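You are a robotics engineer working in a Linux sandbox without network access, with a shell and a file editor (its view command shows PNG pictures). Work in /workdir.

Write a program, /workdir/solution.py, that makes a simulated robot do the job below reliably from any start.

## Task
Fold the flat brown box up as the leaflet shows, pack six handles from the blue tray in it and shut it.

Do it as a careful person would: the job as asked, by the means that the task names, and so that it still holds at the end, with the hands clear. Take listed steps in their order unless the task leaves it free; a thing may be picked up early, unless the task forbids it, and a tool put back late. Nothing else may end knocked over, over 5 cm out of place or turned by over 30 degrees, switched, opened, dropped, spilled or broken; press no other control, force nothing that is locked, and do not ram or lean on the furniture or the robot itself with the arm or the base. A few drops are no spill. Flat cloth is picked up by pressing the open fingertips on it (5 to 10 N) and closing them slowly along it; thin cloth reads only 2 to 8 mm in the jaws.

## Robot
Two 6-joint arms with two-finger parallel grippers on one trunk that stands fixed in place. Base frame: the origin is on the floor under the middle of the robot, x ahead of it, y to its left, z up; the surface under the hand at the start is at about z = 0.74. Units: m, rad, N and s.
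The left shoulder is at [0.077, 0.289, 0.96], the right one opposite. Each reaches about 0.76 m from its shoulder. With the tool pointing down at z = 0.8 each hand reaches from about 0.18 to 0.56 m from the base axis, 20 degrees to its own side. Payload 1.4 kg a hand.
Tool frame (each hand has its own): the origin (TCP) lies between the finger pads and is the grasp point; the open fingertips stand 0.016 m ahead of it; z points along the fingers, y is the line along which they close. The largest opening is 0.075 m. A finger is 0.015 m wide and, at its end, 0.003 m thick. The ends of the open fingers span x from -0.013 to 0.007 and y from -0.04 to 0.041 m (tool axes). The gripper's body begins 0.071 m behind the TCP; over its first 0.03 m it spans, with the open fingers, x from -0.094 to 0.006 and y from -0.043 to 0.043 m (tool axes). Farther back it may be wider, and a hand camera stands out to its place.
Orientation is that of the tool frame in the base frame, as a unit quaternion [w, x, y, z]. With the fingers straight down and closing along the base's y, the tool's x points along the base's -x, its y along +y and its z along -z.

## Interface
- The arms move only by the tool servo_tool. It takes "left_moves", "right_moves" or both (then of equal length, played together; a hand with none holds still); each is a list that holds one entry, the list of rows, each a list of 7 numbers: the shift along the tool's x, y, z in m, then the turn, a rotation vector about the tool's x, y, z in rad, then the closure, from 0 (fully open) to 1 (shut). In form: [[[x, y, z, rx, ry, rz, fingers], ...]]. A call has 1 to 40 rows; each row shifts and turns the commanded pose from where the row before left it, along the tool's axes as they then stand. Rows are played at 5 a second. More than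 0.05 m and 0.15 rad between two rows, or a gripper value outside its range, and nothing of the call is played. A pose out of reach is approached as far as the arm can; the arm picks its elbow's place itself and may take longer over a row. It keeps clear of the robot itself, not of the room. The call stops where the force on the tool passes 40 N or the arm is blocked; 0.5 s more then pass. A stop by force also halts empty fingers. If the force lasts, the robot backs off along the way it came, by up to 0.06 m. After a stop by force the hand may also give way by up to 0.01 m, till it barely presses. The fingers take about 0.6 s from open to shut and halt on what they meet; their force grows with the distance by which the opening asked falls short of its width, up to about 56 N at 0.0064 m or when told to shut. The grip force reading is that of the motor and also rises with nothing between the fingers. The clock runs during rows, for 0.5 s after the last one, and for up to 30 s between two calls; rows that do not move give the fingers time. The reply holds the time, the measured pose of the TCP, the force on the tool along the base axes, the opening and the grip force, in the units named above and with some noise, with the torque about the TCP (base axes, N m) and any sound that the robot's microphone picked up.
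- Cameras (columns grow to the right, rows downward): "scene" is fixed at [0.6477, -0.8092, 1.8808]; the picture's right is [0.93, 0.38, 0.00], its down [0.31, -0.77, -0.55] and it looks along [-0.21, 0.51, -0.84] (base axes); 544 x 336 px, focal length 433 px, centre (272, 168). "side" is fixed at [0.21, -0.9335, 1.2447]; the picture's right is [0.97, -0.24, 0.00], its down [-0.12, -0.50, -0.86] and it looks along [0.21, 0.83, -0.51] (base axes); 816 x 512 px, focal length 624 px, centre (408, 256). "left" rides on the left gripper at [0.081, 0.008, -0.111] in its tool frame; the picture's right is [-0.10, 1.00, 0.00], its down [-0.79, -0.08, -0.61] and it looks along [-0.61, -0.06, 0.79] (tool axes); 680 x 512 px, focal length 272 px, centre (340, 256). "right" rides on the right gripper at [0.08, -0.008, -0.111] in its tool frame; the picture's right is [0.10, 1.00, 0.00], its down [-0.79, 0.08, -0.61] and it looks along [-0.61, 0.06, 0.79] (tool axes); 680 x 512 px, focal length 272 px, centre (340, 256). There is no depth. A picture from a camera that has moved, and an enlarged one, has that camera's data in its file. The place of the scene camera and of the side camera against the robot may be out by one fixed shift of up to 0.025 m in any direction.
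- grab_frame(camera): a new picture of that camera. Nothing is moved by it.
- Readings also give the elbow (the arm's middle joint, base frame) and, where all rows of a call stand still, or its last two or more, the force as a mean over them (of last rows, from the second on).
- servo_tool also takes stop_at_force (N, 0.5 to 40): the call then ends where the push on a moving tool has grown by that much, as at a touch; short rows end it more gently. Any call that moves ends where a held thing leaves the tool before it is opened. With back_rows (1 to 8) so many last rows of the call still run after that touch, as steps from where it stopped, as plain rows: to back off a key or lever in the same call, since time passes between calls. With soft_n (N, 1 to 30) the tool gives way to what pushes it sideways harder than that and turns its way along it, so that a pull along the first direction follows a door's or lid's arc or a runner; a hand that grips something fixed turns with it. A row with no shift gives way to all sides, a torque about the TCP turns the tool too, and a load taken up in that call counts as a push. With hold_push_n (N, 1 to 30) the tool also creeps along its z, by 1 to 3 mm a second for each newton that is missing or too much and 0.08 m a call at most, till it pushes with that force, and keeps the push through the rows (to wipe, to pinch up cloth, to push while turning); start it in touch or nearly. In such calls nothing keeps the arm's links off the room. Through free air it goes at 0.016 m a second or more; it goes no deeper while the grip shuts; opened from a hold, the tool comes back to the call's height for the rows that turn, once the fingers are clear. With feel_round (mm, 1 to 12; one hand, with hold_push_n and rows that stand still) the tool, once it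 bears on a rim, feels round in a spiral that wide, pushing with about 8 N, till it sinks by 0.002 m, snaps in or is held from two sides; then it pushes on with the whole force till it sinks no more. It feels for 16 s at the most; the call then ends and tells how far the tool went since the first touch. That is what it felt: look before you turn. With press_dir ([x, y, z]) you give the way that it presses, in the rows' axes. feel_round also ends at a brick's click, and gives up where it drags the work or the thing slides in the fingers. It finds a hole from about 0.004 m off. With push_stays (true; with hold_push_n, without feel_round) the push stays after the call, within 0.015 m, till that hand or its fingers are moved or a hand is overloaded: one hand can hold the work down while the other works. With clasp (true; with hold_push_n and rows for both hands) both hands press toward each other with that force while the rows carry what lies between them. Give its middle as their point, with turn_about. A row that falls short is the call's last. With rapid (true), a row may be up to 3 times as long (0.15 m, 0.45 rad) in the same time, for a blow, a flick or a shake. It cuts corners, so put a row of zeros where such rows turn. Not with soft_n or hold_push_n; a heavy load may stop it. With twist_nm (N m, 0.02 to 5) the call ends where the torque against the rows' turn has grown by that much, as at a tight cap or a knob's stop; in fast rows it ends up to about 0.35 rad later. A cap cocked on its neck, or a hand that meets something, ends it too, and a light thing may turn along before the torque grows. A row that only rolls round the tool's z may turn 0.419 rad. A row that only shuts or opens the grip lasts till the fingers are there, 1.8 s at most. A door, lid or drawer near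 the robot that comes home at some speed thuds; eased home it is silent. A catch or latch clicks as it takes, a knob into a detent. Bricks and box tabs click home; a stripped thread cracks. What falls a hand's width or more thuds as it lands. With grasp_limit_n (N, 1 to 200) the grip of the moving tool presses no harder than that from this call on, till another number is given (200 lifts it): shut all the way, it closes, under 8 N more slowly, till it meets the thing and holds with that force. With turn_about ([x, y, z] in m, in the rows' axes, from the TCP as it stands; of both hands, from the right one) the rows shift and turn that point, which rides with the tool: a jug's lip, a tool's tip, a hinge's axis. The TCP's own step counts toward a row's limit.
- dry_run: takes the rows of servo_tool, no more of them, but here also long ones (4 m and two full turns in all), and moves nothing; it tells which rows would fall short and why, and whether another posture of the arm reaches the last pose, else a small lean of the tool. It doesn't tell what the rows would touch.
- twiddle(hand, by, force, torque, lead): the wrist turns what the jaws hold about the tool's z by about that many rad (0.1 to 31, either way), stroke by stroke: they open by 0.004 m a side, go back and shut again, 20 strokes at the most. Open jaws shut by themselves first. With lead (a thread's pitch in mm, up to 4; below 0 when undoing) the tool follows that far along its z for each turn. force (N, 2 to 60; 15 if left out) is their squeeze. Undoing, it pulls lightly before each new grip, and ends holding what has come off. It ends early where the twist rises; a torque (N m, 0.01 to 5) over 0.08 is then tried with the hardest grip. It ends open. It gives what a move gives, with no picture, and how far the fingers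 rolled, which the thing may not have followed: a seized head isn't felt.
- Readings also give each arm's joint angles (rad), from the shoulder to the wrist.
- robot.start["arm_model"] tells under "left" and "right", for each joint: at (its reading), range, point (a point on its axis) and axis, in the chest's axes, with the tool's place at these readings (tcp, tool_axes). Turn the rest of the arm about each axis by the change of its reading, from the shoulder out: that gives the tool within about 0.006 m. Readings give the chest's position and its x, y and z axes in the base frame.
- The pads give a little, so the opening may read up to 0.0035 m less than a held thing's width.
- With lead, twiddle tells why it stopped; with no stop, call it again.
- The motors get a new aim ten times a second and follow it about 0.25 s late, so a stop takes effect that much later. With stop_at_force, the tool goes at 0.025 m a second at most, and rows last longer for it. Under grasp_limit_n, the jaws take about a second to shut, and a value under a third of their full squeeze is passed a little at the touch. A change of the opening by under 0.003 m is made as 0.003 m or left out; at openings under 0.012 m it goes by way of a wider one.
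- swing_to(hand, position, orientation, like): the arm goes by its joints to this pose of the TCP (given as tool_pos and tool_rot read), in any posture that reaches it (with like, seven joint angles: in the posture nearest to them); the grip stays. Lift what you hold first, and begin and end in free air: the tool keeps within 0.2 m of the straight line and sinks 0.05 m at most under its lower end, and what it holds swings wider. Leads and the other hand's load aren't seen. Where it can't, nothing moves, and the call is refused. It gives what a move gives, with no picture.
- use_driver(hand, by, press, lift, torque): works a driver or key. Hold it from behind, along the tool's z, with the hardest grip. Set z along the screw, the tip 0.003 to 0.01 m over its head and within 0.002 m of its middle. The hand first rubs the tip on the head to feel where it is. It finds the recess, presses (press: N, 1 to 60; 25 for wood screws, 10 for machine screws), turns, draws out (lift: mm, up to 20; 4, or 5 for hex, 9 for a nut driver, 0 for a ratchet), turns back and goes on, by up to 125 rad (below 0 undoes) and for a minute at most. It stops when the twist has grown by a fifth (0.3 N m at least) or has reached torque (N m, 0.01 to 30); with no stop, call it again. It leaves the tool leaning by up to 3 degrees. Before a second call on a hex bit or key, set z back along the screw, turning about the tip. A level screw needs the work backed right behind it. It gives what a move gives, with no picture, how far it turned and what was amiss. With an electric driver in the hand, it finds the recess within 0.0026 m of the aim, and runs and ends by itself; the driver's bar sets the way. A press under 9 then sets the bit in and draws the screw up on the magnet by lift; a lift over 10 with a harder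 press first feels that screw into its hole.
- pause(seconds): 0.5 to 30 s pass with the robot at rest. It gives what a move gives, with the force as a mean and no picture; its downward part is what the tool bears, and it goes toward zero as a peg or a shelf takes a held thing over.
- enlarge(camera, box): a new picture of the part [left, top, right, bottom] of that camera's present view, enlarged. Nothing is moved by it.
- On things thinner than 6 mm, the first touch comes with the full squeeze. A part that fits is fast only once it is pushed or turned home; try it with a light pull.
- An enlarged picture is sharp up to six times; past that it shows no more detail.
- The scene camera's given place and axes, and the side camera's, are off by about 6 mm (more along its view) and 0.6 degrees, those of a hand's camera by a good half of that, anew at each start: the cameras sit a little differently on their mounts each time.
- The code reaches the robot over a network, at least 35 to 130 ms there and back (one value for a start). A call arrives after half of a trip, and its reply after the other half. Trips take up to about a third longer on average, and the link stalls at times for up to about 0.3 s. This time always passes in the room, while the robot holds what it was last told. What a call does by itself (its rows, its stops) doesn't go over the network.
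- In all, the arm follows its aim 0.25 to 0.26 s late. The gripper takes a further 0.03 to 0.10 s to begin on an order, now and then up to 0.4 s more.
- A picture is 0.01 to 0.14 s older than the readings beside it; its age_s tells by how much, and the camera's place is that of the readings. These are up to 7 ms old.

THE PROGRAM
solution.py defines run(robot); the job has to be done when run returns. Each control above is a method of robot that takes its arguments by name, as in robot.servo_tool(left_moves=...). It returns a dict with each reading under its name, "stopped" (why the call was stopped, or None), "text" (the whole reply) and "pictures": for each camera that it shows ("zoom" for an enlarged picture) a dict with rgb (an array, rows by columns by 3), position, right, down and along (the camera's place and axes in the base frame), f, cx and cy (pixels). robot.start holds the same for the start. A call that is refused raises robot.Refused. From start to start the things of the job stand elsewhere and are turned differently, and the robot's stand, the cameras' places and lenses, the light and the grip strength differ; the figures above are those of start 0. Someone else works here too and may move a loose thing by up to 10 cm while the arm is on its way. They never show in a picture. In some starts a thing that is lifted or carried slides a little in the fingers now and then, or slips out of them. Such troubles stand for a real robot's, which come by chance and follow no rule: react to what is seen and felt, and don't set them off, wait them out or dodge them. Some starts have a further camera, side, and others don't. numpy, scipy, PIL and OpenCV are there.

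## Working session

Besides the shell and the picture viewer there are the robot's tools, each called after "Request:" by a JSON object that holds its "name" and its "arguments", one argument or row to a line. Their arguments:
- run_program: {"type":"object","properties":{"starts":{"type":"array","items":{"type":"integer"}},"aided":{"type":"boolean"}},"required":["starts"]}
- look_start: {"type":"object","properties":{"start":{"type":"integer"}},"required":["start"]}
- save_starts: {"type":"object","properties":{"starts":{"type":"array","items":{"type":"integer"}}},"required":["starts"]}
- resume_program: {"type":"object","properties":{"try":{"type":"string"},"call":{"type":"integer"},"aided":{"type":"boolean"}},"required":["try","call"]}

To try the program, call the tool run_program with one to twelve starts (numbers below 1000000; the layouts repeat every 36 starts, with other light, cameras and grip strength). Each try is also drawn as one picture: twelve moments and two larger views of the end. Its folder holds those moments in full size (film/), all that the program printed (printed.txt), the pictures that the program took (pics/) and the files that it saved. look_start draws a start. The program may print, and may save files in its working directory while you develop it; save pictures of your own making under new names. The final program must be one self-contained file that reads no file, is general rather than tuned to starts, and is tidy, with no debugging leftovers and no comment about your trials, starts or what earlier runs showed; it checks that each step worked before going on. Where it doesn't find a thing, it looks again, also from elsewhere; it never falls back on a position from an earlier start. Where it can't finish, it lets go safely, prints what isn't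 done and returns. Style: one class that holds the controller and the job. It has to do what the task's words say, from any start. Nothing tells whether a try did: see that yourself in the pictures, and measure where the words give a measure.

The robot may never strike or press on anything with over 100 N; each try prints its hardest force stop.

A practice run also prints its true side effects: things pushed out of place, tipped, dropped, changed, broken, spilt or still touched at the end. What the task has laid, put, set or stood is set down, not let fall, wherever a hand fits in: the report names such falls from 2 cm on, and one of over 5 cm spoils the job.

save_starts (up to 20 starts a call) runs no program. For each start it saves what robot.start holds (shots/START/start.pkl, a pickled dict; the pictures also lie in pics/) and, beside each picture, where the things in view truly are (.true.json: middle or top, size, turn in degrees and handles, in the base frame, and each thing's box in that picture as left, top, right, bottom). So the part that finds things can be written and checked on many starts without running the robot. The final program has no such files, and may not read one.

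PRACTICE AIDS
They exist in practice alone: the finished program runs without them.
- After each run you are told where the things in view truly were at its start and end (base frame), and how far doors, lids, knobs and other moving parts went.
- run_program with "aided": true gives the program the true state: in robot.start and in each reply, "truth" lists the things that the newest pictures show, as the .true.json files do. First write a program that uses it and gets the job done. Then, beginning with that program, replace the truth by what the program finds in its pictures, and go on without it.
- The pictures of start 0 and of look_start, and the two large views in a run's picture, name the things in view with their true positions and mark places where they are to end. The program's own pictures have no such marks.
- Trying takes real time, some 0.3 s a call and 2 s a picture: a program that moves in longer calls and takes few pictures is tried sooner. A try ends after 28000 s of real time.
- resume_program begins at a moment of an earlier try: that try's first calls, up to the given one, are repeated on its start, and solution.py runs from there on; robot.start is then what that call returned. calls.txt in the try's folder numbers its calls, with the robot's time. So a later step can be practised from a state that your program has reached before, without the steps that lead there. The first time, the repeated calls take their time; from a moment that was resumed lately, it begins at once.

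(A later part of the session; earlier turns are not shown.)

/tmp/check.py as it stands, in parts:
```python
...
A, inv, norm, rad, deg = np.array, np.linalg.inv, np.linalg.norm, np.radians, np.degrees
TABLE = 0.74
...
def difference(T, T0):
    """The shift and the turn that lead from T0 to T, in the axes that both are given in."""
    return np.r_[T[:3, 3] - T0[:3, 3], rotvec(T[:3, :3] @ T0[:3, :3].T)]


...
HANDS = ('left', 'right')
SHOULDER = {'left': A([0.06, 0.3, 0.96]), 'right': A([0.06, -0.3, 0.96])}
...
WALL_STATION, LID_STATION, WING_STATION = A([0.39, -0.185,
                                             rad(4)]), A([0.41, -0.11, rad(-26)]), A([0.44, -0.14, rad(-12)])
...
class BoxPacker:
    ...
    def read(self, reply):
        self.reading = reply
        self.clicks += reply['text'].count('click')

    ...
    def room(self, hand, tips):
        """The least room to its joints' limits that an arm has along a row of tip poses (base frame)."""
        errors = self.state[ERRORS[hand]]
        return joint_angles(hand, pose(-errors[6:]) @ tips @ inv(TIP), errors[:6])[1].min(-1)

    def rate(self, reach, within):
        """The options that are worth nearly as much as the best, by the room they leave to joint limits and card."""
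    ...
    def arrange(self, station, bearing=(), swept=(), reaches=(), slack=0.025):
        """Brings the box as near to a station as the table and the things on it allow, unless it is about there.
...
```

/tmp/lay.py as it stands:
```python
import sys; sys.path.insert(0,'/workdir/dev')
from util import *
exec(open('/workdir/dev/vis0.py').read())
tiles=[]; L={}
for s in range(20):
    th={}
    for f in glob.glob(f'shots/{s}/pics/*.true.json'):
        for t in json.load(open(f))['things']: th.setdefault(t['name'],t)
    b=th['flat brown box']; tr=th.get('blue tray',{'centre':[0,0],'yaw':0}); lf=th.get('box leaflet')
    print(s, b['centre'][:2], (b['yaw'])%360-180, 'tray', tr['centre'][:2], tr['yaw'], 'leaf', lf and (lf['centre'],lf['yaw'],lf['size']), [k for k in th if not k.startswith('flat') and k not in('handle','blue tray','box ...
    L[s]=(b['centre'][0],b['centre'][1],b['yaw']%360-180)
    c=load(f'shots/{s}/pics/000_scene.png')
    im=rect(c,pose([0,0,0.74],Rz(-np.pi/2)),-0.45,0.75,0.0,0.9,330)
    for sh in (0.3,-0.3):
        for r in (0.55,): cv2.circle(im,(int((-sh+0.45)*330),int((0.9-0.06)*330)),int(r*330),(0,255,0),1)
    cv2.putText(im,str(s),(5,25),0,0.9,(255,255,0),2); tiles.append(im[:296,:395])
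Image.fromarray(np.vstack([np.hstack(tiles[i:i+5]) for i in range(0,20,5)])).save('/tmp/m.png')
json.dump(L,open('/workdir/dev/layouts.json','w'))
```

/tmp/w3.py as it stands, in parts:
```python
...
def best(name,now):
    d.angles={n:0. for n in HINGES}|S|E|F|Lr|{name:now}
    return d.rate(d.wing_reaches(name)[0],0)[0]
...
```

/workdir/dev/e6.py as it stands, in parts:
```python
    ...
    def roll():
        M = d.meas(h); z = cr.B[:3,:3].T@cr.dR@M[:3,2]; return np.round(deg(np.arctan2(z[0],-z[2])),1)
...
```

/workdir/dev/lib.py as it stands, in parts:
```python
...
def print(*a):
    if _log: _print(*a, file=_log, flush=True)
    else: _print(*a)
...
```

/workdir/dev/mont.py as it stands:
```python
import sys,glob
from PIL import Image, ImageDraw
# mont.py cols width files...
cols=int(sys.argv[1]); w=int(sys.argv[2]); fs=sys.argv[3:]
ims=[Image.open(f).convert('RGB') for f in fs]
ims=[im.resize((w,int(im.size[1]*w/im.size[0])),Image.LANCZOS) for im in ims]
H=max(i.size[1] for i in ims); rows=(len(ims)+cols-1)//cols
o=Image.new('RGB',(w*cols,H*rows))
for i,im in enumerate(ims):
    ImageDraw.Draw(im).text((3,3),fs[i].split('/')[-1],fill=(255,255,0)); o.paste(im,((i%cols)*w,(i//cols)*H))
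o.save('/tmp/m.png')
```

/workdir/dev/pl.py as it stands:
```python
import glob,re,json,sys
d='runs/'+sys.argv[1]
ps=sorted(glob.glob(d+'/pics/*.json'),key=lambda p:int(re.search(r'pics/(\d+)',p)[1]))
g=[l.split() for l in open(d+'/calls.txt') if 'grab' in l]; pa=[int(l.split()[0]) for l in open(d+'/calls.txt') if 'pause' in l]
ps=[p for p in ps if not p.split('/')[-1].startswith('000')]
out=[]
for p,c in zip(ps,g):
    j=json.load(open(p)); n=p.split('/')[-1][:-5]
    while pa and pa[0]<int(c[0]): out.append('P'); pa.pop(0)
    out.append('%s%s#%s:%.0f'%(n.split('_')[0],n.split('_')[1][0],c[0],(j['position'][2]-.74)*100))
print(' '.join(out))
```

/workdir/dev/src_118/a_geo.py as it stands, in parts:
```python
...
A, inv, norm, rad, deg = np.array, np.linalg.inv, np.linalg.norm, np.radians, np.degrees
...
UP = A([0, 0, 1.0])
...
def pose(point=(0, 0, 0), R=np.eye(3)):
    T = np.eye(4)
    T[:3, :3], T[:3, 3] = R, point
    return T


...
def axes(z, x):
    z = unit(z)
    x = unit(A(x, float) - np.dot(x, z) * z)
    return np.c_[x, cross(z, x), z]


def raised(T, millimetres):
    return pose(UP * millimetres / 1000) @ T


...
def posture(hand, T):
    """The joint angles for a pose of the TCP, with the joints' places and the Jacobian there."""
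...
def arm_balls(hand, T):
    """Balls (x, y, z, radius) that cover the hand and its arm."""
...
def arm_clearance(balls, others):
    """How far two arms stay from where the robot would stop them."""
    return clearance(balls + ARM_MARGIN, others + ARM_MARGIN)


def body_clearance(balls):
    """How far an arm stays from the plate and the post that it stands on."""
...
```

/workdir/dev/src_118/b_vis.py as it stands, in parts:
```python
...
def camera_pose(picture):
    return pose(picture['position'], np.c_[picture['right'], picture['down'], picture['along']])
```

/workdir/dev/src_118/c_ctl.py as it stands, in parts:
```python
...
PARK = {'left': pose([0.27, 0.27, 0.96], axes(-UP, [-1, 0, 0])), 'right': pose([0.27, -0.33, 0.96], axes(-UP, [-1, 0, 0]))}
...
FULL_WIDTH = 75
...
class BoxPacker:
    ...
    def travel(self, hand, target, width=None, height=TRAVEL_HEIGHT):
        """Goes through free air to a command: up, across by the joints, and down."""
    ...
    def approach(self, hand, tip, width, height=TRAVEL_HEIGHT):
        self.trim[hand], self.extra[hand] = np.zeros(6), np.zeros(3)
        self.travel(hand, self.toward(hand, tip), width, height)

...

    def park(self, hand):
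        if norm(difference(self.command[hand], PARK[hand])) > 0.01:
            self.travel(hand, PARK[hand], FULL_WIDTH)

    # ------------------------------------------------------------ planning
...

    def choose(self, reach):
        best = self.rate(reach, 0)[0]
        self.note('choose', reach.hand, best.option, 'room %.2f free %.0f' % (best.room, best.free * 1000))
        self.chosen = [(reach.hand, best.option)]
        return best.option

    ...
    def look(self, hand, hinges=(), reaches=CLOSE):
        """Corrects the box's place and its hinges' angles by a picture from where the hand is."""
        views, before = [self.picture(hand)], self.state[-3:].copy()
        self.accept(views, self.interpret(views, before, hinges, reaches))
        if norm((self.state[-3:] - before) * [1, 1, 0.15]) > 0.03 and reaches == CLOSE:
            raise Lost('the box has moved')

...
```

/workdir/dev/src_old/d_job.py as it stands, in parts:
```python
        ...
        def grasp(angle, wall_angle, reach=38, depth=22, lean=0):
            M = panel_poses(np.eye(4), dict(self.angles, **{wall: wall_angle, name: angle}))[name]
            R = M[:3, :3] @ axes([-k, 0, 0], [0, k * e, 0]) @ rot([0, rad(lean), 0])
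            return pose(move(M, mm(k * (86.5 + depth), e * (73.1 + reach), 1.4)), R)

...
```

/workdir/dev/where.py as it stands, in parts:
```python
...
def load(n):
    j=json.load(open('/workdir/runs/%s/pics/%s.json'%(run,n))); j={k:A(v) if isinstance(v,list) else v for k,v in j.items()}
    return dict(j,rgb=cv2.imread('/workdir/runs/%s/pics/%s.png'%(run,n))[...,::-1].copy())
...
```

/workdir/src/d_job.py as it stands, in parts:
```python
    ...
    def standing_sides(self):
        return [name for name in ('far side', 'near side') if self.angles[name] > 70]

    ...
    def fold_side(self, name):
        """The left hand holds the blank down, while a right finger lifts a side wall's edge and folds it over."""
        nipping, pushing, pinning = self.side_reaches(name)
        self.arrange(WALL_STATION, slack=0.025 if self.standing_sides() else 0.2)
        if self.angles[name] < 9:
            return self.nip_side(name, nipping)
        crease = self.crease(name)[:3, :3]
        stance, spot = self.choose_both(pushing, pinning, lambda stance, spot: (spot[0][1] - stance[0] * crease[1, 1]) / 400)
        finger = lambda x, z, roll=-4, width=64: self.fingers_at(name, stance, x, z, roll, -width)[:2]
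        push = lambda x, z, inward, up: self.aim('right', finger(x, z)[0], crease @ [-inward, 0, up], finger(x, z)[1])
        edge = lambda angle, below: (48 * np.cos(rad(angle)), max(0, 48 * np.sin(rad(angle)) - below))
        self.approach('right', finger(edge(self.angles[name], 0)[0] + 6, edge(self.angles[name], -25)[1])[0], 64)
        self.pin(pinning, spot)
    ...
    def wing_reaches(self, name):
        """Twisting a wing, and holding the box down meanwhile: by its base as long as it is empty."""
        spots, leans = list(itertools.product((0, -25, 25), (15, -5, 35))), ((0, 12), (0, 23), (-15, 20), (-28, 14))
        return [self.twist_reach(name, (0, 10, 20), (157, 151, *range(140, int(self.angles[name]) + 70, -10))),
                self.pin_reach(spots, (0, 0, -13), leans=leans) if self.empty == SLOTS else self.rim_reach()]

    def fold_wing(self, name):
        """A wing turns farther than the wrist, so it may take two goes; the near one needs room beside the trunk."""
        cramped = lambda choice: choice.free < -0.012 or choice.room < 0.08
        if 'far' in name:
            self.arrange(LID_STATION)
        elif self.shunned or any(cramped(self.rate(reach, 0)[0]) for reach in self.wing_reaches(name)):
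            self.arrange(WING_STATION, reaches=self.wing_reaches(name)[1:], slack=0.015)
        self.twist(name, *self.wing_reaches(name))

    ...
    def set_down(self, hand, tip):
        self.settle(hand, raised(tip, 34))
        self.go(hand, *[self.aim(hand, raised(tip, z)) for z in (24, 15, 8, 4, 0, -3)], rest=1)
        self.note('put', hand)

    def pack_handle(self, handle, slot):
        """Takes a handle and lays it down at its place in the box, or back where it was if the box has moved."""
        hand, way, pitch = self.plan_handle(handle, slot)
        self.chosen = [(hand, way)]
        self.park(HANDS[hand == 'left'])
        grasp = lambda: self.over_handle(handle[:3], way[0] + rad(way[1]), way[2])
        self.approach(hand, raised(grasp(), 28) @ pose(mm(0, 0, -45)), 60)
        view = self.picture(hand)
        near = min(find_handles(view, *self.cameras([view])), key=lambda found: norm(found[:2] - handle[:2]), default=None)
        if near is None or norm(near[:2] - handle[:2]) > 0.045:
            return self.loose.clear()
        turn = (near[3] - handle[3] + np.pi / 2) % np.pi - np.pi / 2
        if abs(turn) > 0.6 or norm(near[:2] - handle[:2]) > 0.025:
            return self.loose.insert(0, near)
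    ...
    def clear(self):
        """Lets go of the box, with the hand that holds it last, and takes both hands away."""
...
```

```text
truly, at the end (base frame, m): flat brown box middle [0.421, -0.104, 0.741], turned 158.0 degrees; handle middle [0.431, -0.154, 0.756], turned -112.0 degrees; flat brown box inside top [0.42, -0.106, 0.743], turned 158.0 degrees; handle middle [0.462, -0.084, 0.756], turned -111.0 degrees; handle middle [0.447, -0.121, 0.756], turned -112.0 degrees; handle middle [0.371, -0.129, 0.756], turned -113.0 degrees; handle middle [0.398, -0.057, 0.756], turned -110.0 degrees; handle middle [0.383, -0.092, 0.756], turned -111.0 degrees; flat brown box right back ear middle [0.338, -0.15, 0.766], turned to 89.4 degrees (shut 90.0, open 0.0); flat brown box back wall middle [0.392, -0.176, 0.766], turned to 87.2 degrees (shut 90.0, open 0.0); flat brown box left back ear middle [0.449, -0.195, 0.766], turned to 89.4 degrees (shut 90.0, open 0.0); flat brown box lid middle [0.418, -0.111, 0.791], turned to 91.1 degrees (shut 90.0, open 0.0); flat brown box right lid wing middle [0.342, -0.077, 0.773], turned to 87.6 degrees (shut 90.0, open 0.0); flat brown box right side middle [0.34, -0.072, 0.766], turned to 89.0 degrees (shut 90.0, open 0.0); blue tray middle [0.461, 0.097, 0.746], turned -94.0 degrees; flat brown box left lid wing middle [0.496, -0.138, 0.773], turned to 87.6 degrees (shut 90.0, open 0.0)
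truly, parts that move: flat brown box right front ear turns from 90 (shut) to 0 (open) degrees: -0 at the start, -7.6 to 156.9 on the way, 89.6 at the end; flat brown box right side turns from 90 (shut) to 0 (open) degrees: 0 at the start, 0 to 139.9 on the way, 89 at the end; flat brown box right back ear turns from 90 (shut) to 0 (open) degrees: 0 at the start, -7.9 to 156.6 on the way, 89.4 at the end; flat brown box front wall turns from 90 (shut) to 0 (open) degrees: -0 at the start, -0.2 to 91.3 on the way, 89.4 at the end; flat brown box wall top turns from 90 (shut) to 0 (open) degrees: -0 at the start, -0.2 to 98.5 on the way, 84.4 at the end; flat brown box inner wall turns from 90 (shut) to 0 (open) degrees: 0 at the start, 0 to 108.2 on the way, 94.7 at the end; flat brown box back wall turns from 90 (shut) to 0 (open) degrees: -0 at the start, -1.5 to 90.6 on the way, 87.2 at the end; flat brown box right lid wing turns from 90 (shut) to 0 (open) degrees: 0 at the start, 0 to 148.7 on the way, 87.6 at the end
Letting go and looking again: the box is not seen as expected.
Letting go and looking again: the box is not seen as expected.
The box is folded, holds the six handles and is shut.
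```

```bash
cd /workdir; for s in 122 111 124 35; do echo "== $s"; python3 dev/pl.py 122_start$s | tr ' ' '\n' | awk -F'[#:]' '$2>360 || $0=="P"' | tr '\n' ' '; echo; done; cat dev/lay.py
```

```text
== 122
P P P P P P 415l#366:18 418r#369:29 420r#371:33 422r#373:29 424l#375:31 428r#378:15 430l#380:17 P 466r#415:31 469l#418:29 474l#422:14 479r#427:28 P 492r#439:25 495l#442:14 499r#446:29 P 514r#460:28 517l#463:15 521r#467:30 P 536r#481:30 539l#484:17 544r#489:27 P 557r#501:28 559r#503:28 562l#506:31 564l#508:17 572l#516:13 584r#527:31 587l#530:29 590r#533:31 593l#536:29 597r#539:31 600l#542:28 603r#545:28 606r#548:31 610l#551:28 613r#554:31 616l#557:27 620r#560:31 623l#563:27 626r#566:28 629r#569:31 633l#572:29 636r#575:31 639l#578:28 642r#581:31 646l#584:27 
== 111
P P P P P P 406r#361:17 408l#363:17 P 446r#399:31 449l#402:29 454l#406:15 459r#411:29 P 473r#425:26 477l#428:15 482r#433:29 P 496r#447:28 500l#450:15 506r#456:29 P 520r#470:31 525l#474:15 530r#479:28 P 544r#493:29 548l#496:18 553r#501:30 P 567r#515:32 569r#517:28 573l#520:31 575l#522:17 585l#532:12 592r#539:31 595l#542:29 598r#545:28 602l#548:14 610l#556:14 617r#563:28 619r#565:19 628r#574:18 635r#581:28 639l#584:14 647l#592:14 656r#601:28 659l#604:17 667l#612:16 676r#620:28 679l#623:17 687l#631:16 695r#639:29 698l#642:17 725l#668:18 762r#705:31 766l#708:29 
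== 124
P P P P P P 417l#370:18 421r#373:29 423r#375:33 425r#377:29 427l#379:31 430r#382:20 441r#393:20 443r#395:16 446l#397:18 P 482r#432:31 485l#435:29 490l#439:16 495r#444:25 P 510r#459:22 514l#462:14 519r#467:27 P 530r#478:27 534l#481:16 540r#487:29 P 553r#500:29 557l#503:16 562r#508:27 P 575r#521:32 577r#523:28 580l#526:31 582l#528:14 592l#537:14 599r#544:28 602l#547:17 611l#556:16 621r#565:27 624l#568:14 632l#576:14 640r#584:27 643l#587:17 653l#596:16 662r#605:28 665l#608:17 674l#617:16 683r#626:28 687l#629:17 697l#639:15 706r#648:27 709l#651:16 736l#677:17 772r#713:31 775l#716:29 
== 35
P P P P P P P 429r#383:32 432l#386:29 437l#390:16 443r#396:25 P 458r#410:24 461l#413:16 466r#418:27 P 479r#430:27 481r#432:29 484r#434:33 486r#436:30 488l#438:31 491r#441:20 504r#454:19 508l#457:14 513r#462:25 P 525r#474:30 529l#477:14 533r#481:27 P 546r#494:25 548r#496:29 550r#498:33 552r#500:30 554l#502:31 558r#505:20 571r#518:19 574l#521:17 580r#527:28 P 593r#539:32 595r#541:28 598l#544:31 600l#546:14 609l#555:14 616r#562:28 620l#565:17 629l#574:16 634r#579:28 637l#582:31 640r#585:19 649r#594:18 658r#602:28 661l#605:14 670l#614:14 678r#622:28 681l#625:17 691l#634:16 698r#641:28 701l#644:31 703l#646:33 705l#648:20 714l#657:19 723r#666:28 726l#669:17 735l#677:16 742r#684:28 745l#687:17 772l#713:18 778r#719:32 781l#722:29 783l#724:17 809l#749:18 815r#755:32 818l#758:29 821r#761:29 823r#763:33 825r#765:29 827l#767:31 830r#770:20 843r#783:20 847l#786:18 852r#791:30 P 865r#804:30 868l#807:17 895l#833:18 931r#869:32 934l#872:29 
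import json,glob,pickle
exec(open('/workdir/src/a_geo.py').read()); exec(open('/workdir/src/b_vis.py').read())
L={}
for i in range(32):
    th={}; H=[]
    for f in glob.glob('/workdir/shots/%d/pics/*.true.json'%i):
        d=json.load(open(f)); d=d if isinstance(d,list) else d.get('things',d)
        for t in d:
            th[t['name']]=t
            if t['name']=='handle' and not any(norm(A(t['centre'])-h[:3])<0.01 for h in map(A,H)): H.append(t['centre']+[t['yaw']])
    b=th['flat brown box']; t=th.get('blue tray') or dict(centre=list(np.round(A(H)[:,:2].mean(0),3)),yaw=round(np.median(A(H)[:,3])),size=[.16,.26])
    place=A([b['centre'][0],b['centre'][1],rad(b['yaw']%360-180)])
    P=move(place_pose(place),np.vstack([p['corners'] for p in PANELS.values()]))
    tray=move(place_pose([*t['centre'][:2],rad(t['yaw'])]),A([[a*t['size'][0]/2,c*t['size'][1]/2,0] for a,c in((1,1),(-1,1),(-1,-1),(1,-1))]))
    L[i]=dict(place=place,tray=tray,H=A(H),xmin=P[:,0].min(),xmax=P[:,0].max(),trayc=t['centre'][:2]+[t['yaw']])
    if __name__=='__main__': print(i,np.round(place[:2],3),round(deg(place[2])),'x %.3f..%.3f'%(P[:,0].min(),P[:,0].max()),'tray',t['centre'][:2],t['yaw'],'xmin %.3f'%tray[:,0].min(),'gap v %.0f'%(1000*move(inv(place_pose(place)),tray)[:,1].min()),len(H),'hx %.2f..%.2f hy %.2f..%.2f'%(A(H)[:,0].min(),A(H)[:,0].max(),A(H)[:,1].min(),A(H)[:,1].max()), sorted(set(th)-{k for k in th if 'box' in k or k in('handle','blue tray')}))
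pickle.dump(L,open('/workdir/dev/lay.pkl','wb'))
```

Request:
{"name": "save_starts", "arguments": {
  "starts": [32,33,34,35]
}}

```text
shots/32: start.pkl, pics/000_scene.true.json, pics/000_right.true.json, pics/000_left.true.json, pics/000_side.true.json
shots/33: start.pkl, pics/000_scene.true.json, pics/000_right.true.json, pics/000_left.true.json, pics/000_side.true.json
shots/34: start.pkl, pics/000_scene.true.json, pics/000_right.true.json, pics/000_left.true.json, pics/000_side.true.json
shots/35: start.pkl, pics/000_scene.true.json, pics/000_right.true.json, pics/000_left.true.json, pics/000_side.true.json
```

View /workdir/runs/122_start122/film.png

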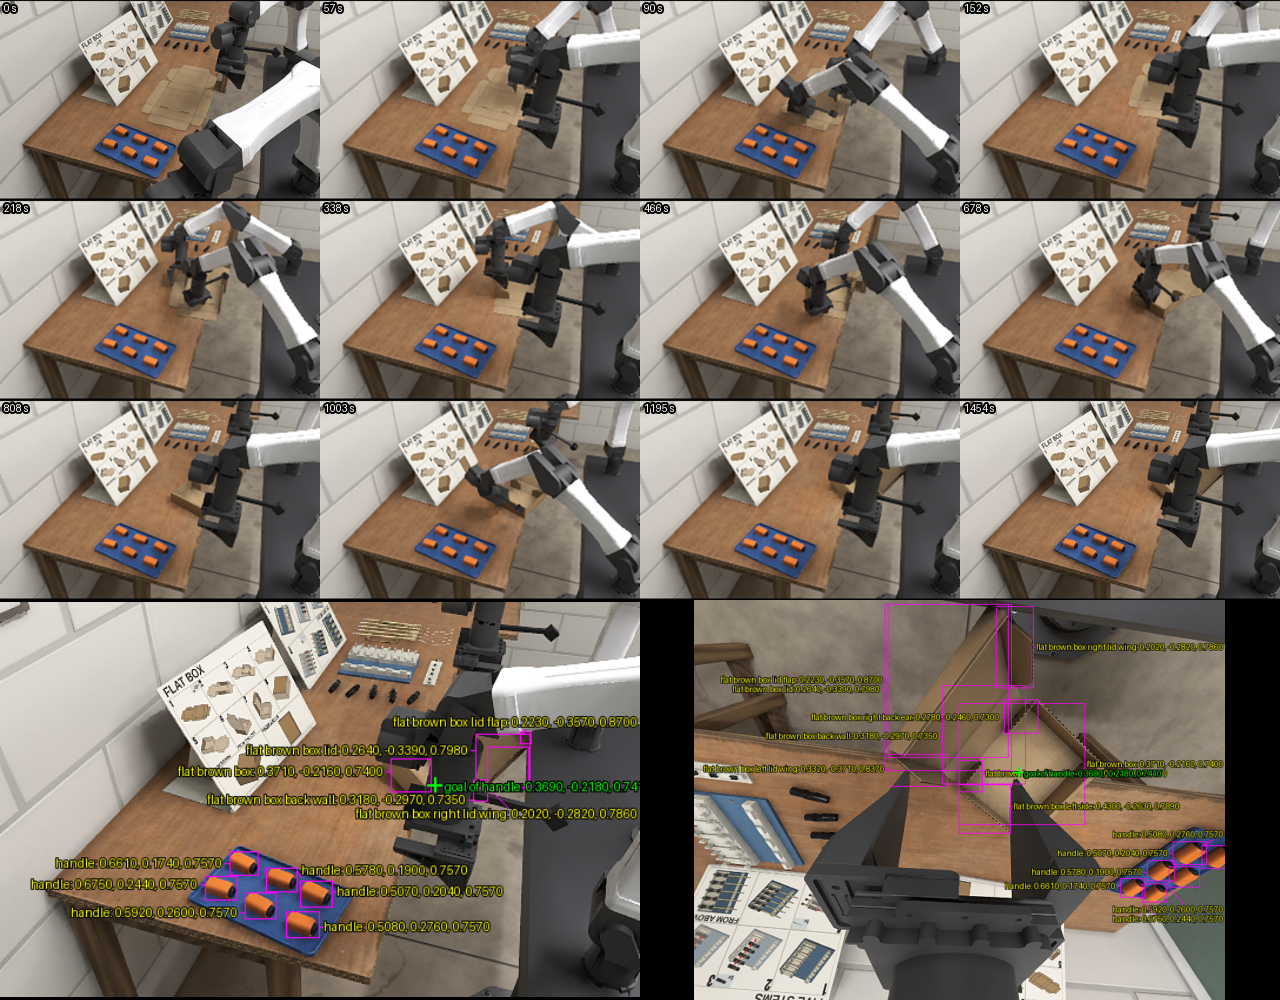

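```bash
cd /workdir; python3 dev/mont.py 4 480 runs/122_start122/pics/{559_right,572_left,584_right,587_left}.png runs/122_start111/pics/{569_right,585_left,592_right,598_right}.png; sed -i 's/range(32)/range(36)/' dev/lay.py; python3 dev/lay.py | cut -c1-120 | tail -5; export OMP_NUM_THREADS=1; DO='d.begin()
up=lambda n,a: lambda: d.angles[n]>a
for n in ("near side","far side"): d.repeat("",12,up(n,77),[n],d.fold_side,n)
' ; export DO; timeout 100 python3 dev/mock.py "[32,33]" "side" | cut -c1-170; awk 'NR>=530 && NR<=546 {printf "%s:%.1f%s ", $1,$2-p,substr($4,1,1)} {p=$2}' runs/122_start111/calls.txt; echo; python3 dev/pl.py 122_start32 | cut -c1-400;  awk 'NR>=23 && NR<=40 {printf "%s:%.1f%s ", $1,$2-p,substr($4,1,1)} {p=$2}' runs/122_start32/calls.txt
```

```text
31 [ 0.43  -0.259] -14 x 0.254..0.585 tray [0.485, 0.033] -99.0 xmin 0.344 gap v 206 6 hx 0.40..0.57 hy -0.02..0.08 []
32 [ 0.307 -0.24 ] 12 x 0.154..0.476 tray [np.float64(0.415), np.float64(0.082)] -87 xmin 0.281 gap v 193 6 hx 0.33..0.5
33 [ 0.481 -0.303] -26 x 0.265..0.649 tray [np.float64(0.523), np.float64(0.044)] -106 xmin 0.376 gap v 229 6 hx 0.43..0
34 [ 0.358 -0.114] -8 x 0.204..0.504 tray [0.44, 0.155] 77.0 xmin 0.295 gap v 187 6 hx 0.35..0.53 hy 0.10..0.21 []
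35 [ 0.428 -0.204] 4 x 0.288..0.567 tray [0.398, 0.091] -96.0 xmin 0.260 gap v 195 6 hx 0.31..0.49 hy 0.05..0.14 []
32 [ 307. -240.   12.]
   fold_side near side right (25, -1, -10) room 0.36 free -19
   fold_side near side right (20, -1, np.float64(-10.0)) room 0.27 free -23 apart 32 share 1.00
   fold_side near side left ((np.float64(20.0), 84), (0, 12), 180) room 0.37 free 37 apart 32 share 1.00
   fold_side far side arrange [ 307. -240.   12.] [ 340. -200.    2.]
   fold_side far side right ('near side', 20, -1, -8) room 0.26 free -15
   fold_side far side right (0, 1, 0) room 0.35 free 47
   fold_side far side right (0, 1, np.float64(20.0)) room 0.53 free 6 apart 19 share 1.00
   fold_side far side left ((np.float64(-40.0), 45), (-15, 20), 90) room 0.64 free 1 apart 19 share 1.00
   calls 78 rows 609 pics 30 4 s
33 [ 481. -303.  -26.]
   fold_side near side right (0, 1, 0) room 0.34 free 47
   fold_side near side right (20, -1, np.float64(-20.0)) room 0.28 free 16 apart 21 share 1.00
   fold_side near side left ((0, 84), (-25, 25), 90) room -0.34 free 4 apart 21 share 0.52
   fold_side far side arrange [ 481. -303.  -26.] [ 390. -220.    4.]
   fold_side far side right ('near side', 0, 1, 0) room 0.55 free 16
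   fold_side far side right (0, 1, 0) room 0.46 free 47
   fold_side far side right (0, 1, np.float64(20.0)) room 0.52 free 16 apart 23 share 1.00
   fold_side far side left ((np.float64(-20.0), 84), (0, 12), 225) room 0.36 free 20 apart 23 share 1.00
   calls 80 rows 698 pics 30 3 s
530:1.0s 531:0.8s 532:0.0g 533:1.4s 534:1.2s 535:1.4s 536:5.8s 537:0.8s 538:3.6s 539:0.2g 540:3.6s 541:4.5s 542:0.1g 543:6.3s 544:2.8s 545:0.1g 546:3.9s 
004r#3:31 007r#5:26 009r#7:23 012r#9:24 016l#12:23 018l#14:18 022r#17:29 024r#19:33 027r#21:29 030l#23:31 040r#31:31 044l#34:29 056r#43:31 060l#46:29 071r#54:31 075l#57:29 085r#65:31 089l#68:29 099r#76:31 103l#79:29 113r#88:31 117l#91:29 126r#99:31 130l#102:29 140r#110:31 143l#113:29 152r#121:31 156l#124:29 165r#132:31 168l#135:29 177r#143:31 181l#146:29 190r#154:31 193l#157:29
23:0.1g 24:2.7s 25:5.0s 26:0.9s 27:1.4s 28:3.3s 29:0.8s 30:2.8s 31:0.1g 32:2.8s 33:3.8s 34:0.2g 35:5.1s 36:0.8s 37:0.9s 38:1.4s 39:3.5s 40:0.8s 
```

View /tmp/m.png

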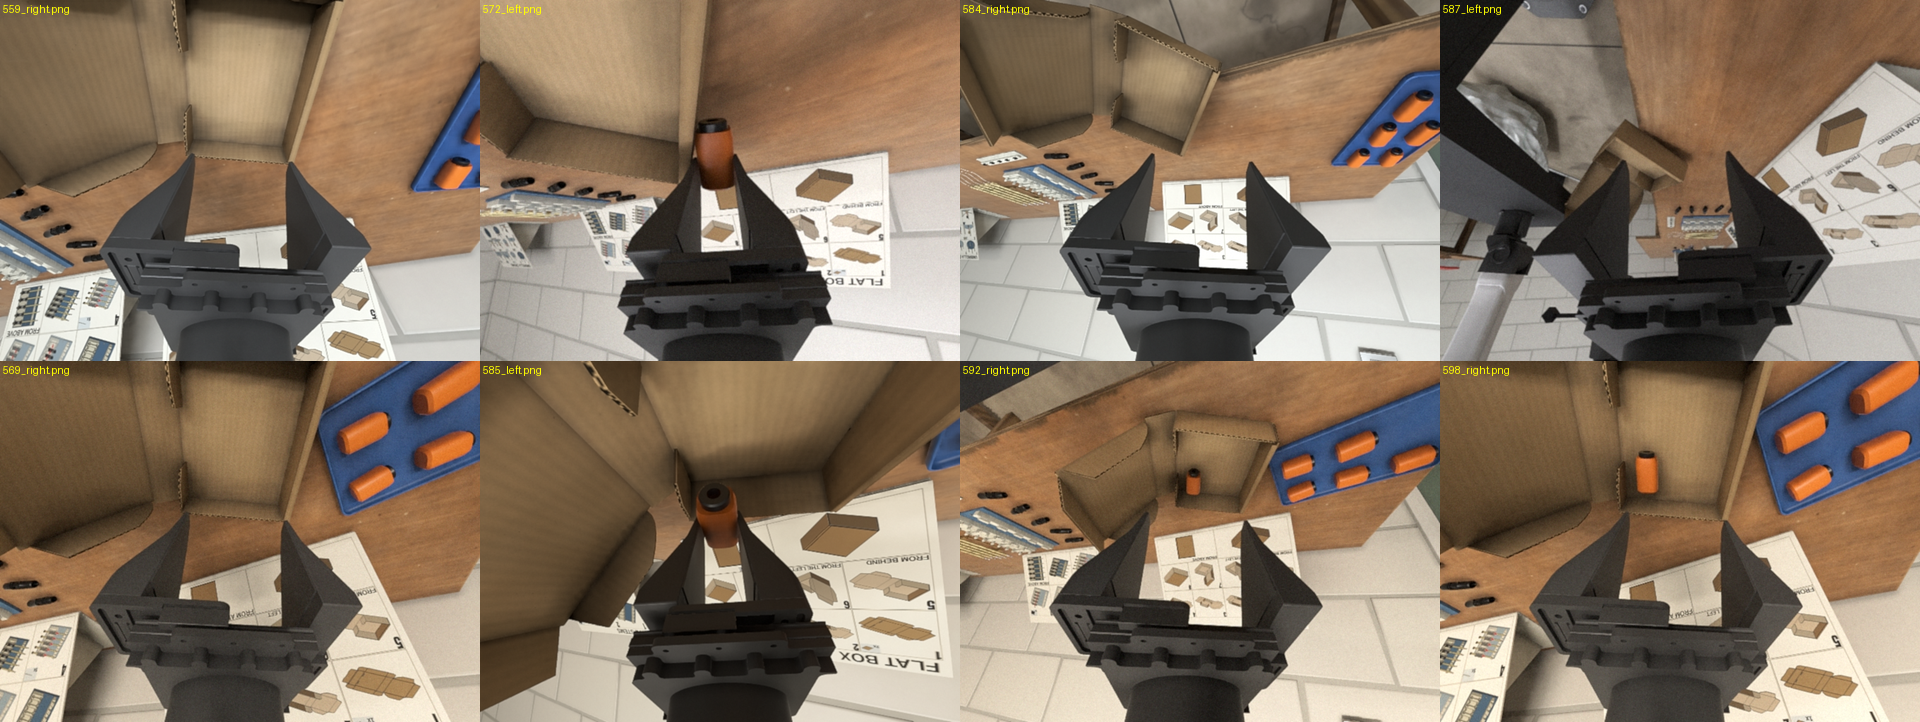

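```bash
cd /workdir; python3 - <<'E'
import sys
sys.path.insert(0,'/workdir/dev'); from ed import *
sub('d',"        self.arrange(WALL_STATION, slack=0.025 if self.standing_sides() else 0.2)\n",
"""        handy = not (self.standing_sides() or self.shunned or self.cramped((nipping, pushing, pinning)))
        self.arrange(WALL_STATION, reaches=[pinning] * (not self.standing_sides()), slack=0.2 if handy else 0.025)
""")
sub('d',"        cramped = lambda choice: choice.free < -0.012 or choice.room < 0.08\n","")
sub('d',"any(cramped(self.rate(reach, 0)[0]) for reach in self.wing_reaches(name))","self.cramped(self.wing_reaches(name))")
sub('c',"    def choose(self, reach):",'''    def cramped(self, reaches):
        """Whether even the best way to do one of these leaves a hand too little room."""
        return any(best.free < -0.012 or best.room < 0.08 for best in (self.rate(reach, 0)[0] for reach in reaches))

    def choose(self, reach):''')
E
grep -n "def pack_handle" -A52 src/d_job.py | cut -c1-190 | tail -30
export OMP_NUM_THREADS=1; DO='d.begin()
up=lambda n,a: lambda: d.angles[n]>a
for n in ("near side","far side"): d.repeat("",12,up(n,77),[n],d.fold_side,n)
' ; export DO; (timeout 100 python3 dev/mock.py "[32,33]" "side" | cut -c1-170) & 
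cat > /tmp/g.py <<'E'
import json,sys,glob,re
exec(''.join(open('/workdir/src/'+f).read() for f in ('a_geo.py','b_vis.py')))
import pickle
s=pickle.load(open('/workdir/shots/3/start.pkl','rb'))
def toolof(run,n,hand):
    j=json.load(open('/workdir/runs/%s/pics/%s_%s.json'%(run,n,hand)))
    M=inv(pose(s[hand+'_tool_pos'],Rotation.from_quat(np.roll(s[hand+'_tool_rot'],-1)).as_matrix()))@camera_pose(s['pictures'][hand])
    return camera_pose({k:A(j[k]) for k in ('position','right','down','along')})@inv(M)
PK=pose([0.27,-0.33,0.96],axes(-UP,[-1,0,0]))
for n in ('585','610','647','667','687'):
    T=toolof('122_start111',n,'left'); 
    for dz in (0,-26,-60):
        U=raised(T,dz); a=posture('left',U); print(n,dz,np.round(U[:3,3]*1000),'z',np.round(U[:3,2],2),'q',a['q'].round(2),'slack %.3f room %.2f body %.0f apart %.0f'%(a['slack'],a['room'],1000*body_clearance(arm_balls('left',U)),1000*arm_clearance(arm_balls('left',U),arm_balls('right',PK))))
E
python3 /tmp/g.py; wait; python3 dev/pl.py 118_start30 | tr ' ' '\n' | awk -F'[#:]' '$2>480' | tr '\n' ' '
```

```text
648-                self.lift_off(hand, 30)
649-                self.approach(hand, lay(pitch)[1], 0, TABLE + 0.085)
650-                self.look(hand)
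651-        except Lost:
652-            if holding():
653-                self.approach(hand, raised(grasp(), 55), 0, TABLE + 0.085)
654-                self.set_down(hand, grasp())
655-            raise
656-        else:
657-            if holding():
658-                self.set_down(hand, lay(pitch)[0])
659-            else:
660-                self.loose.clear()
661-        finally:
662-            self.grip(hand, max(34, self.gap(hand) + 7), rest=1)
663-            self.lift_off(hand, 60)
664-
665-    def count_handles(self):
666-        """Looks into the box: which places in it are empty, and which handles lie askew in it."""
667-        def misplaced(handle, slot):
668-            turn = (handle[3] - self.state[-1] + np.pi / 2) % np.pi - np.pi / 2
669-            return max(*abs(move(inv(self.B), handle[:3])[:2] - mm(*slot)) / [0.015, 0.008], abs(turn) / 0.4)
670-
671-        view = self.view_from('right', (30, 0, 150), 0, 0)
672-        self.doubt(2, 1)
673-        self.accept([view], self.interpret([view], self.state[-3:], (), CLOSE))
674-        inside = [handle for handle in find_handles(view, *self.cameras([view])) if self.in_box(handle)]
675-        self.note('inside', None, *[np.round([*move(inv(self.B), h[:3])[:2] * 1000, deg(h[3] - self.state[-1])]) for h in inside])
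676-        leeway = 1.8 if len(inside) >= 6 else 1
677-        self.empty = [slot for slot in SLOTS if all(misplaced(handle, slot) > leeway for handle in inside)]
585 0 [ 391. -208.  827.] z [ 0.56 -0.27 -0.78] q [-1.05  1.09  0.85  0.61  0.36 -0.58] slack 0.024 room 0.16 body 89 apart 34
585 -26 [ 391. -208.  801.] z [ 0.56 -0.27 -0.78] q [-1.05  1.12  0.9   0.53  0.36 -0.58] slack 0.028 room 0.19 body 89 apart 44
585 -60 [ 391. -208.  767.] z [ 0.56 -0.27 -0.78] q [-1.05  1.18  0.94  0.45  0.36 -0.58] slack 0.031 room 0.22 body 89 apart 64
610 0 [ 422. -140.  833.] z [ 0.53 -0.24 -0.81] q [-0.93  0.92  1.14  0.52  0.28 -0.47] slack 0.051 room 0.38 body 122 apart 102
610 -26 [ 422. -140.  807.] z [ 0.53 -0.24 -0.81] q [-0.93  0.96  1.18  0.44  0.28 -0.47] slack 0.056 room 0.42 body 122 apart 107
610 -60 [ 422. -140.  773.] z [ 0.53 -0.24 -0.81] q [-0.93  1.02  1.21  0.35  0.28 -0.47] slack 0.060 room 0.45 body 122 apart 118
647 0 [ 324. -180.  830.] z [ 0.52 -0.23 -0.82] q [-1.13  0.88  1.21  0.56  0.38 -0.67] slack 0.060 room 0.45 body 25 apart 49
647 -26 [ 324. -180.  804.] z [ 0.52 -0.23 -0.82] q [-1.13  0.92  1.25  0.49  0.38 -0.67] slack 0.065 room 0.49 body 25 apart 57
647 -60 [ 324. -180.  770.] z [ 0.52 -0.23 -0.82] q [-1.13  0.98  1.29  0.4   0.38 -0.67] slack 0.069 room 0.52 body 25 apart 73
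667 0 [ 360. -113.  833.] z [ 0.37 -0.17 -0.91] q [-0.96  0.83  1.25  0.7   0.2  -0.56] slack 0.064 room 0.48 body 76 apart 106
667 -26 [ 360. -113.  807.] z [ 0.37 -0.17 -0.91] q [-0.96  0.86  1.29  0.62  0.2  -0.56] slack 0.070 room 0.53 body 71 apart 110
667 -60 [ 360. -113.  773.] z [ 0.37 -0.17 -0.91] q [-0.96  0.92  1.33  0.52  0.2  -0.56] slack 0.075 room 0.57 body 70 apart 122
687 0 [ 343. -148.  834.] z [ 0.37 -0.17 -0.91] q [-1.03  0.93  1.06  0.8   0.23 -0.62] slack 0.043 room 0.31 body 61 apart 68
687 -26 [ 343. -148.  808.] z [ 0.37 -0.17 -0.91] q [-1.03  0.96  1.11  0.72  0.23 -0.62] slack 0.048 room 0.36 body 54 apart 74
687 -60 [ 343. -148.  774.] z [ 0.37 -0.17 -0.91] q [-1.03  1.01  1.16  0.62  0.23 -0.62] slack 0.053 room 0.40 body 54 apart 88
32 [ 307. -240.   12.]
   fold_side near side right (25, -1, -10) room 0.36 free -19
   fold_side near side right (20, -1, np.float64(-10.0)) room 0.27 free -23 apart 32 share 1.00
   fold_side near side left ((np.float64(20.0), 84), (0, 12), 180) room 0.37 free 37 apart 32 share 1.00
   fold_side far side arrange [ 307. -240.   12.] [ 340. -200.    2.]
   fold_side far side right ('near side', 20, -1, -8) room 0.26 free -15
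   fold_side far side right (0, 1, 0) room 0.35 free 47
   fold_side far side right (0, 1, np.float64(20.0)) room 0.53 free 6 apart 19 share 1.00
   fold_side far side left ((np.float64(-40.0), 45), (-15, 20), 90) room 0.64 free 1 apart 19 share 1.00
   calls 78 rows 609 pics 30 5 s
33 [ 481. -303.  -26.]
   fold_side near side arrange [ 481. -303.  -26.] [ 390. -220.  -26.]
   fold_side near side right 0 room 0.68 free 39
   fold_side near side right (0, 1, 0) room 0.62 free 47
   fold_side near side right (0, 1, np.float64(-20.0)) room 0.48 free 49 apart 20 share 1.00
   fold_side near side left ((0, 84), (-15, 32), 225) room 0.25 free 3 apart 20 share 0.75
   fold_side far side arrange [ 390. -220.  -26.] [ 390. -220.    4.]
   fold_side far side right ('near side', 0, 1, 0) room 0.55 free 16
   fold_side far side right (0, 1, 0) room 0.46 free 47
   fold_side far side right (0, 1, np.float64(20.0)) room 0.52 free 16 apart 23 share 1.00
   fold_side far side left ((np.float64(-20.0), 84), (0, 12), 225) room 0.36 free 20 apart 23 share 1.00
   calls 90 rows 742 pics 36 4 s
536l#483:31 538l#485:33 545r#491:31 548l#494:29 551r#497:28 553r#499:22 561r#507:20 567r#513:28 571l#516:17 578l#523:16 585r#530:28 588l#533:20 596l#541:18 605r#549:28 608l#552:31 610l#554:33 612l#556:22 619l#563:18 627r#571:28 630l#574:17 657l#600:17 694r#636:31 697l#639:29 
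```

```bash
cd /workdir; python3 - <<'E'
import sys
sys.path.insert(0,'/workdir/dev'); from ed import *
sub('d',"""                self.look(hand)
        except Lost:
            if holding():
                self.approach(hand, raised(grasp(), 55), 0, TABLE + 0.085)
                self.set_down(hand, grasp())
            raise
        else:
            if holding():
                self.set_down(hand, lay(pitch)[0])
            else:
                self.loose.clear()
""","""                self.look(hand)
            if holding():
                self.set_down(hand, lay(pitch)[0])
            else:
                self.loose.clear()
        except Lost:
            if holding():
                self.approach(hand, raised(grasp(), 55), 0, TABLE + 0.085)
                self.set_down(hand, grasp())
            raise
""")
sub('d',"or back where it was if the box has moved.","or back where it was if it doesn't get there.")
sub('d',"""        self.chosen = [(hand, way)]
        self.park(HANDS[hand == 'left'])
""","""        self.chosen = [(hand, way), (hand, pitch)]
        self.park(HANDS[hand == 'left'], 0.09)
""")
sub('c',"""    def park(self, hand):
        if norm(difference(self.command[hand], PARK[hand])) > 0.01:
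            self.travel(hand, PARK[hand], FULL_WIDTH)
""","""    def park(self, hand, aside=0.0):
        place = pose([0, aside * np.sign(SHOULDER[hand][1]), 0]) @ PARK[hand]
        if norm(difference(self.command[hand], place)) > 0.01:
            self.travel(hand, place, FULL_WIDTH)
""")
E
grep -n "park" src/c_ctl.py src/d_job.py | cut -c1-150 | head -30; awk 'NR>=522 && NR<=534 {printf "%s:%.1f%s ", $1,$2-p,$4} {p=$2}' runs/122_start111/calls.txt; echo
export OMP_NUM_THREADS=1; DO='d.begin()
up=lambda n,a: lambda: d.angles[n]>a
for n in ("far side","near side"): d.repeat("",12,up(n,77),[n],d.fold_side,n)
' ; export DO; timeout 100 python3 dev/mock.py "[32]" "side" | cut -c1-170; python3 dev/mont.py 3 620 runs/122_start32/pics/{004_right,022_right,027_right}.png runs/122_start33/pics/000_scene.png $(ls runs/122_start33/pics/02*_right.png | head -2)
```

```text
src/c_ctl.py:245:    def park(self, hand, aside=0.0):
src/c_ctl.py:432:        self.park(HANDS[hand == 'left'])
src/c_ctl.py:467:        self.park('left')
src/c_ctl.py:475:        self.park('left')
src/c_ctl.py:488:        self.park(HANDS[hand == 'left'])
src/d_job.py:69:        self.park('left')
src/d_job.py:246:        self.park('left')
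src/d_job.py:372:        self.park('right')
src/d_job.py:458:        self.park('right')
src/d_job.py:517:        self.park('right')
src/d_job.py:629:        self.park(HANDS[hand == 'left'], 0.09)
src/d_job.py:683:            self.park(HANDS[hand == 'left'])
src/d_job.py:718:        for leave in (lambda hand: self.tip(hand)[2, 3] < 0.11 and self.let_go(hand, 80), self.park):
522:0.1grab_frame 523:1.6servo_tool 524:1.6servo_tool 525:1.0servo_tool 526:1.6servo_tool 527:2.2servo_tool 528:1.1servo_tool 529:4.1servo_tool 530:1.0servo_tool 531:0.8swing_to 532:0.0grab_frame 533:1.4servo_tool 534:1.2servo_tool 
32 [ 307. -240.   12.]
   fold_side far side right (0, 1, 0) room 0.56 free 47
   fold_side far side right (0, 1, 0) room 0.59 free 38 apart 12 share 1.00
   fold_side far side left ((np.float64(-20.0), 84), (-25, 25), 90) room 0.77 free -3 apart 12 share 0.99
   fold_side near side arrange [ 307. -240.   12.] [ 350. -200.    0.]
   fold_side near side right ('far side', 0, 1, 0) room 0.36 free 16
   fold_side near side right (0, 1, 0) room 0.57 free 9
   fold_side near side right (0, -1, np.float64(-10.0)) room 0.27 free 5 apart 22 share 1.00
   fold_side near side left ((np.float64(40.0), 84), (0, 23), 135) room 0.25 free 2 apart 22 share 1.00
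   calls 78 rows 632 pics 30 4 s
```

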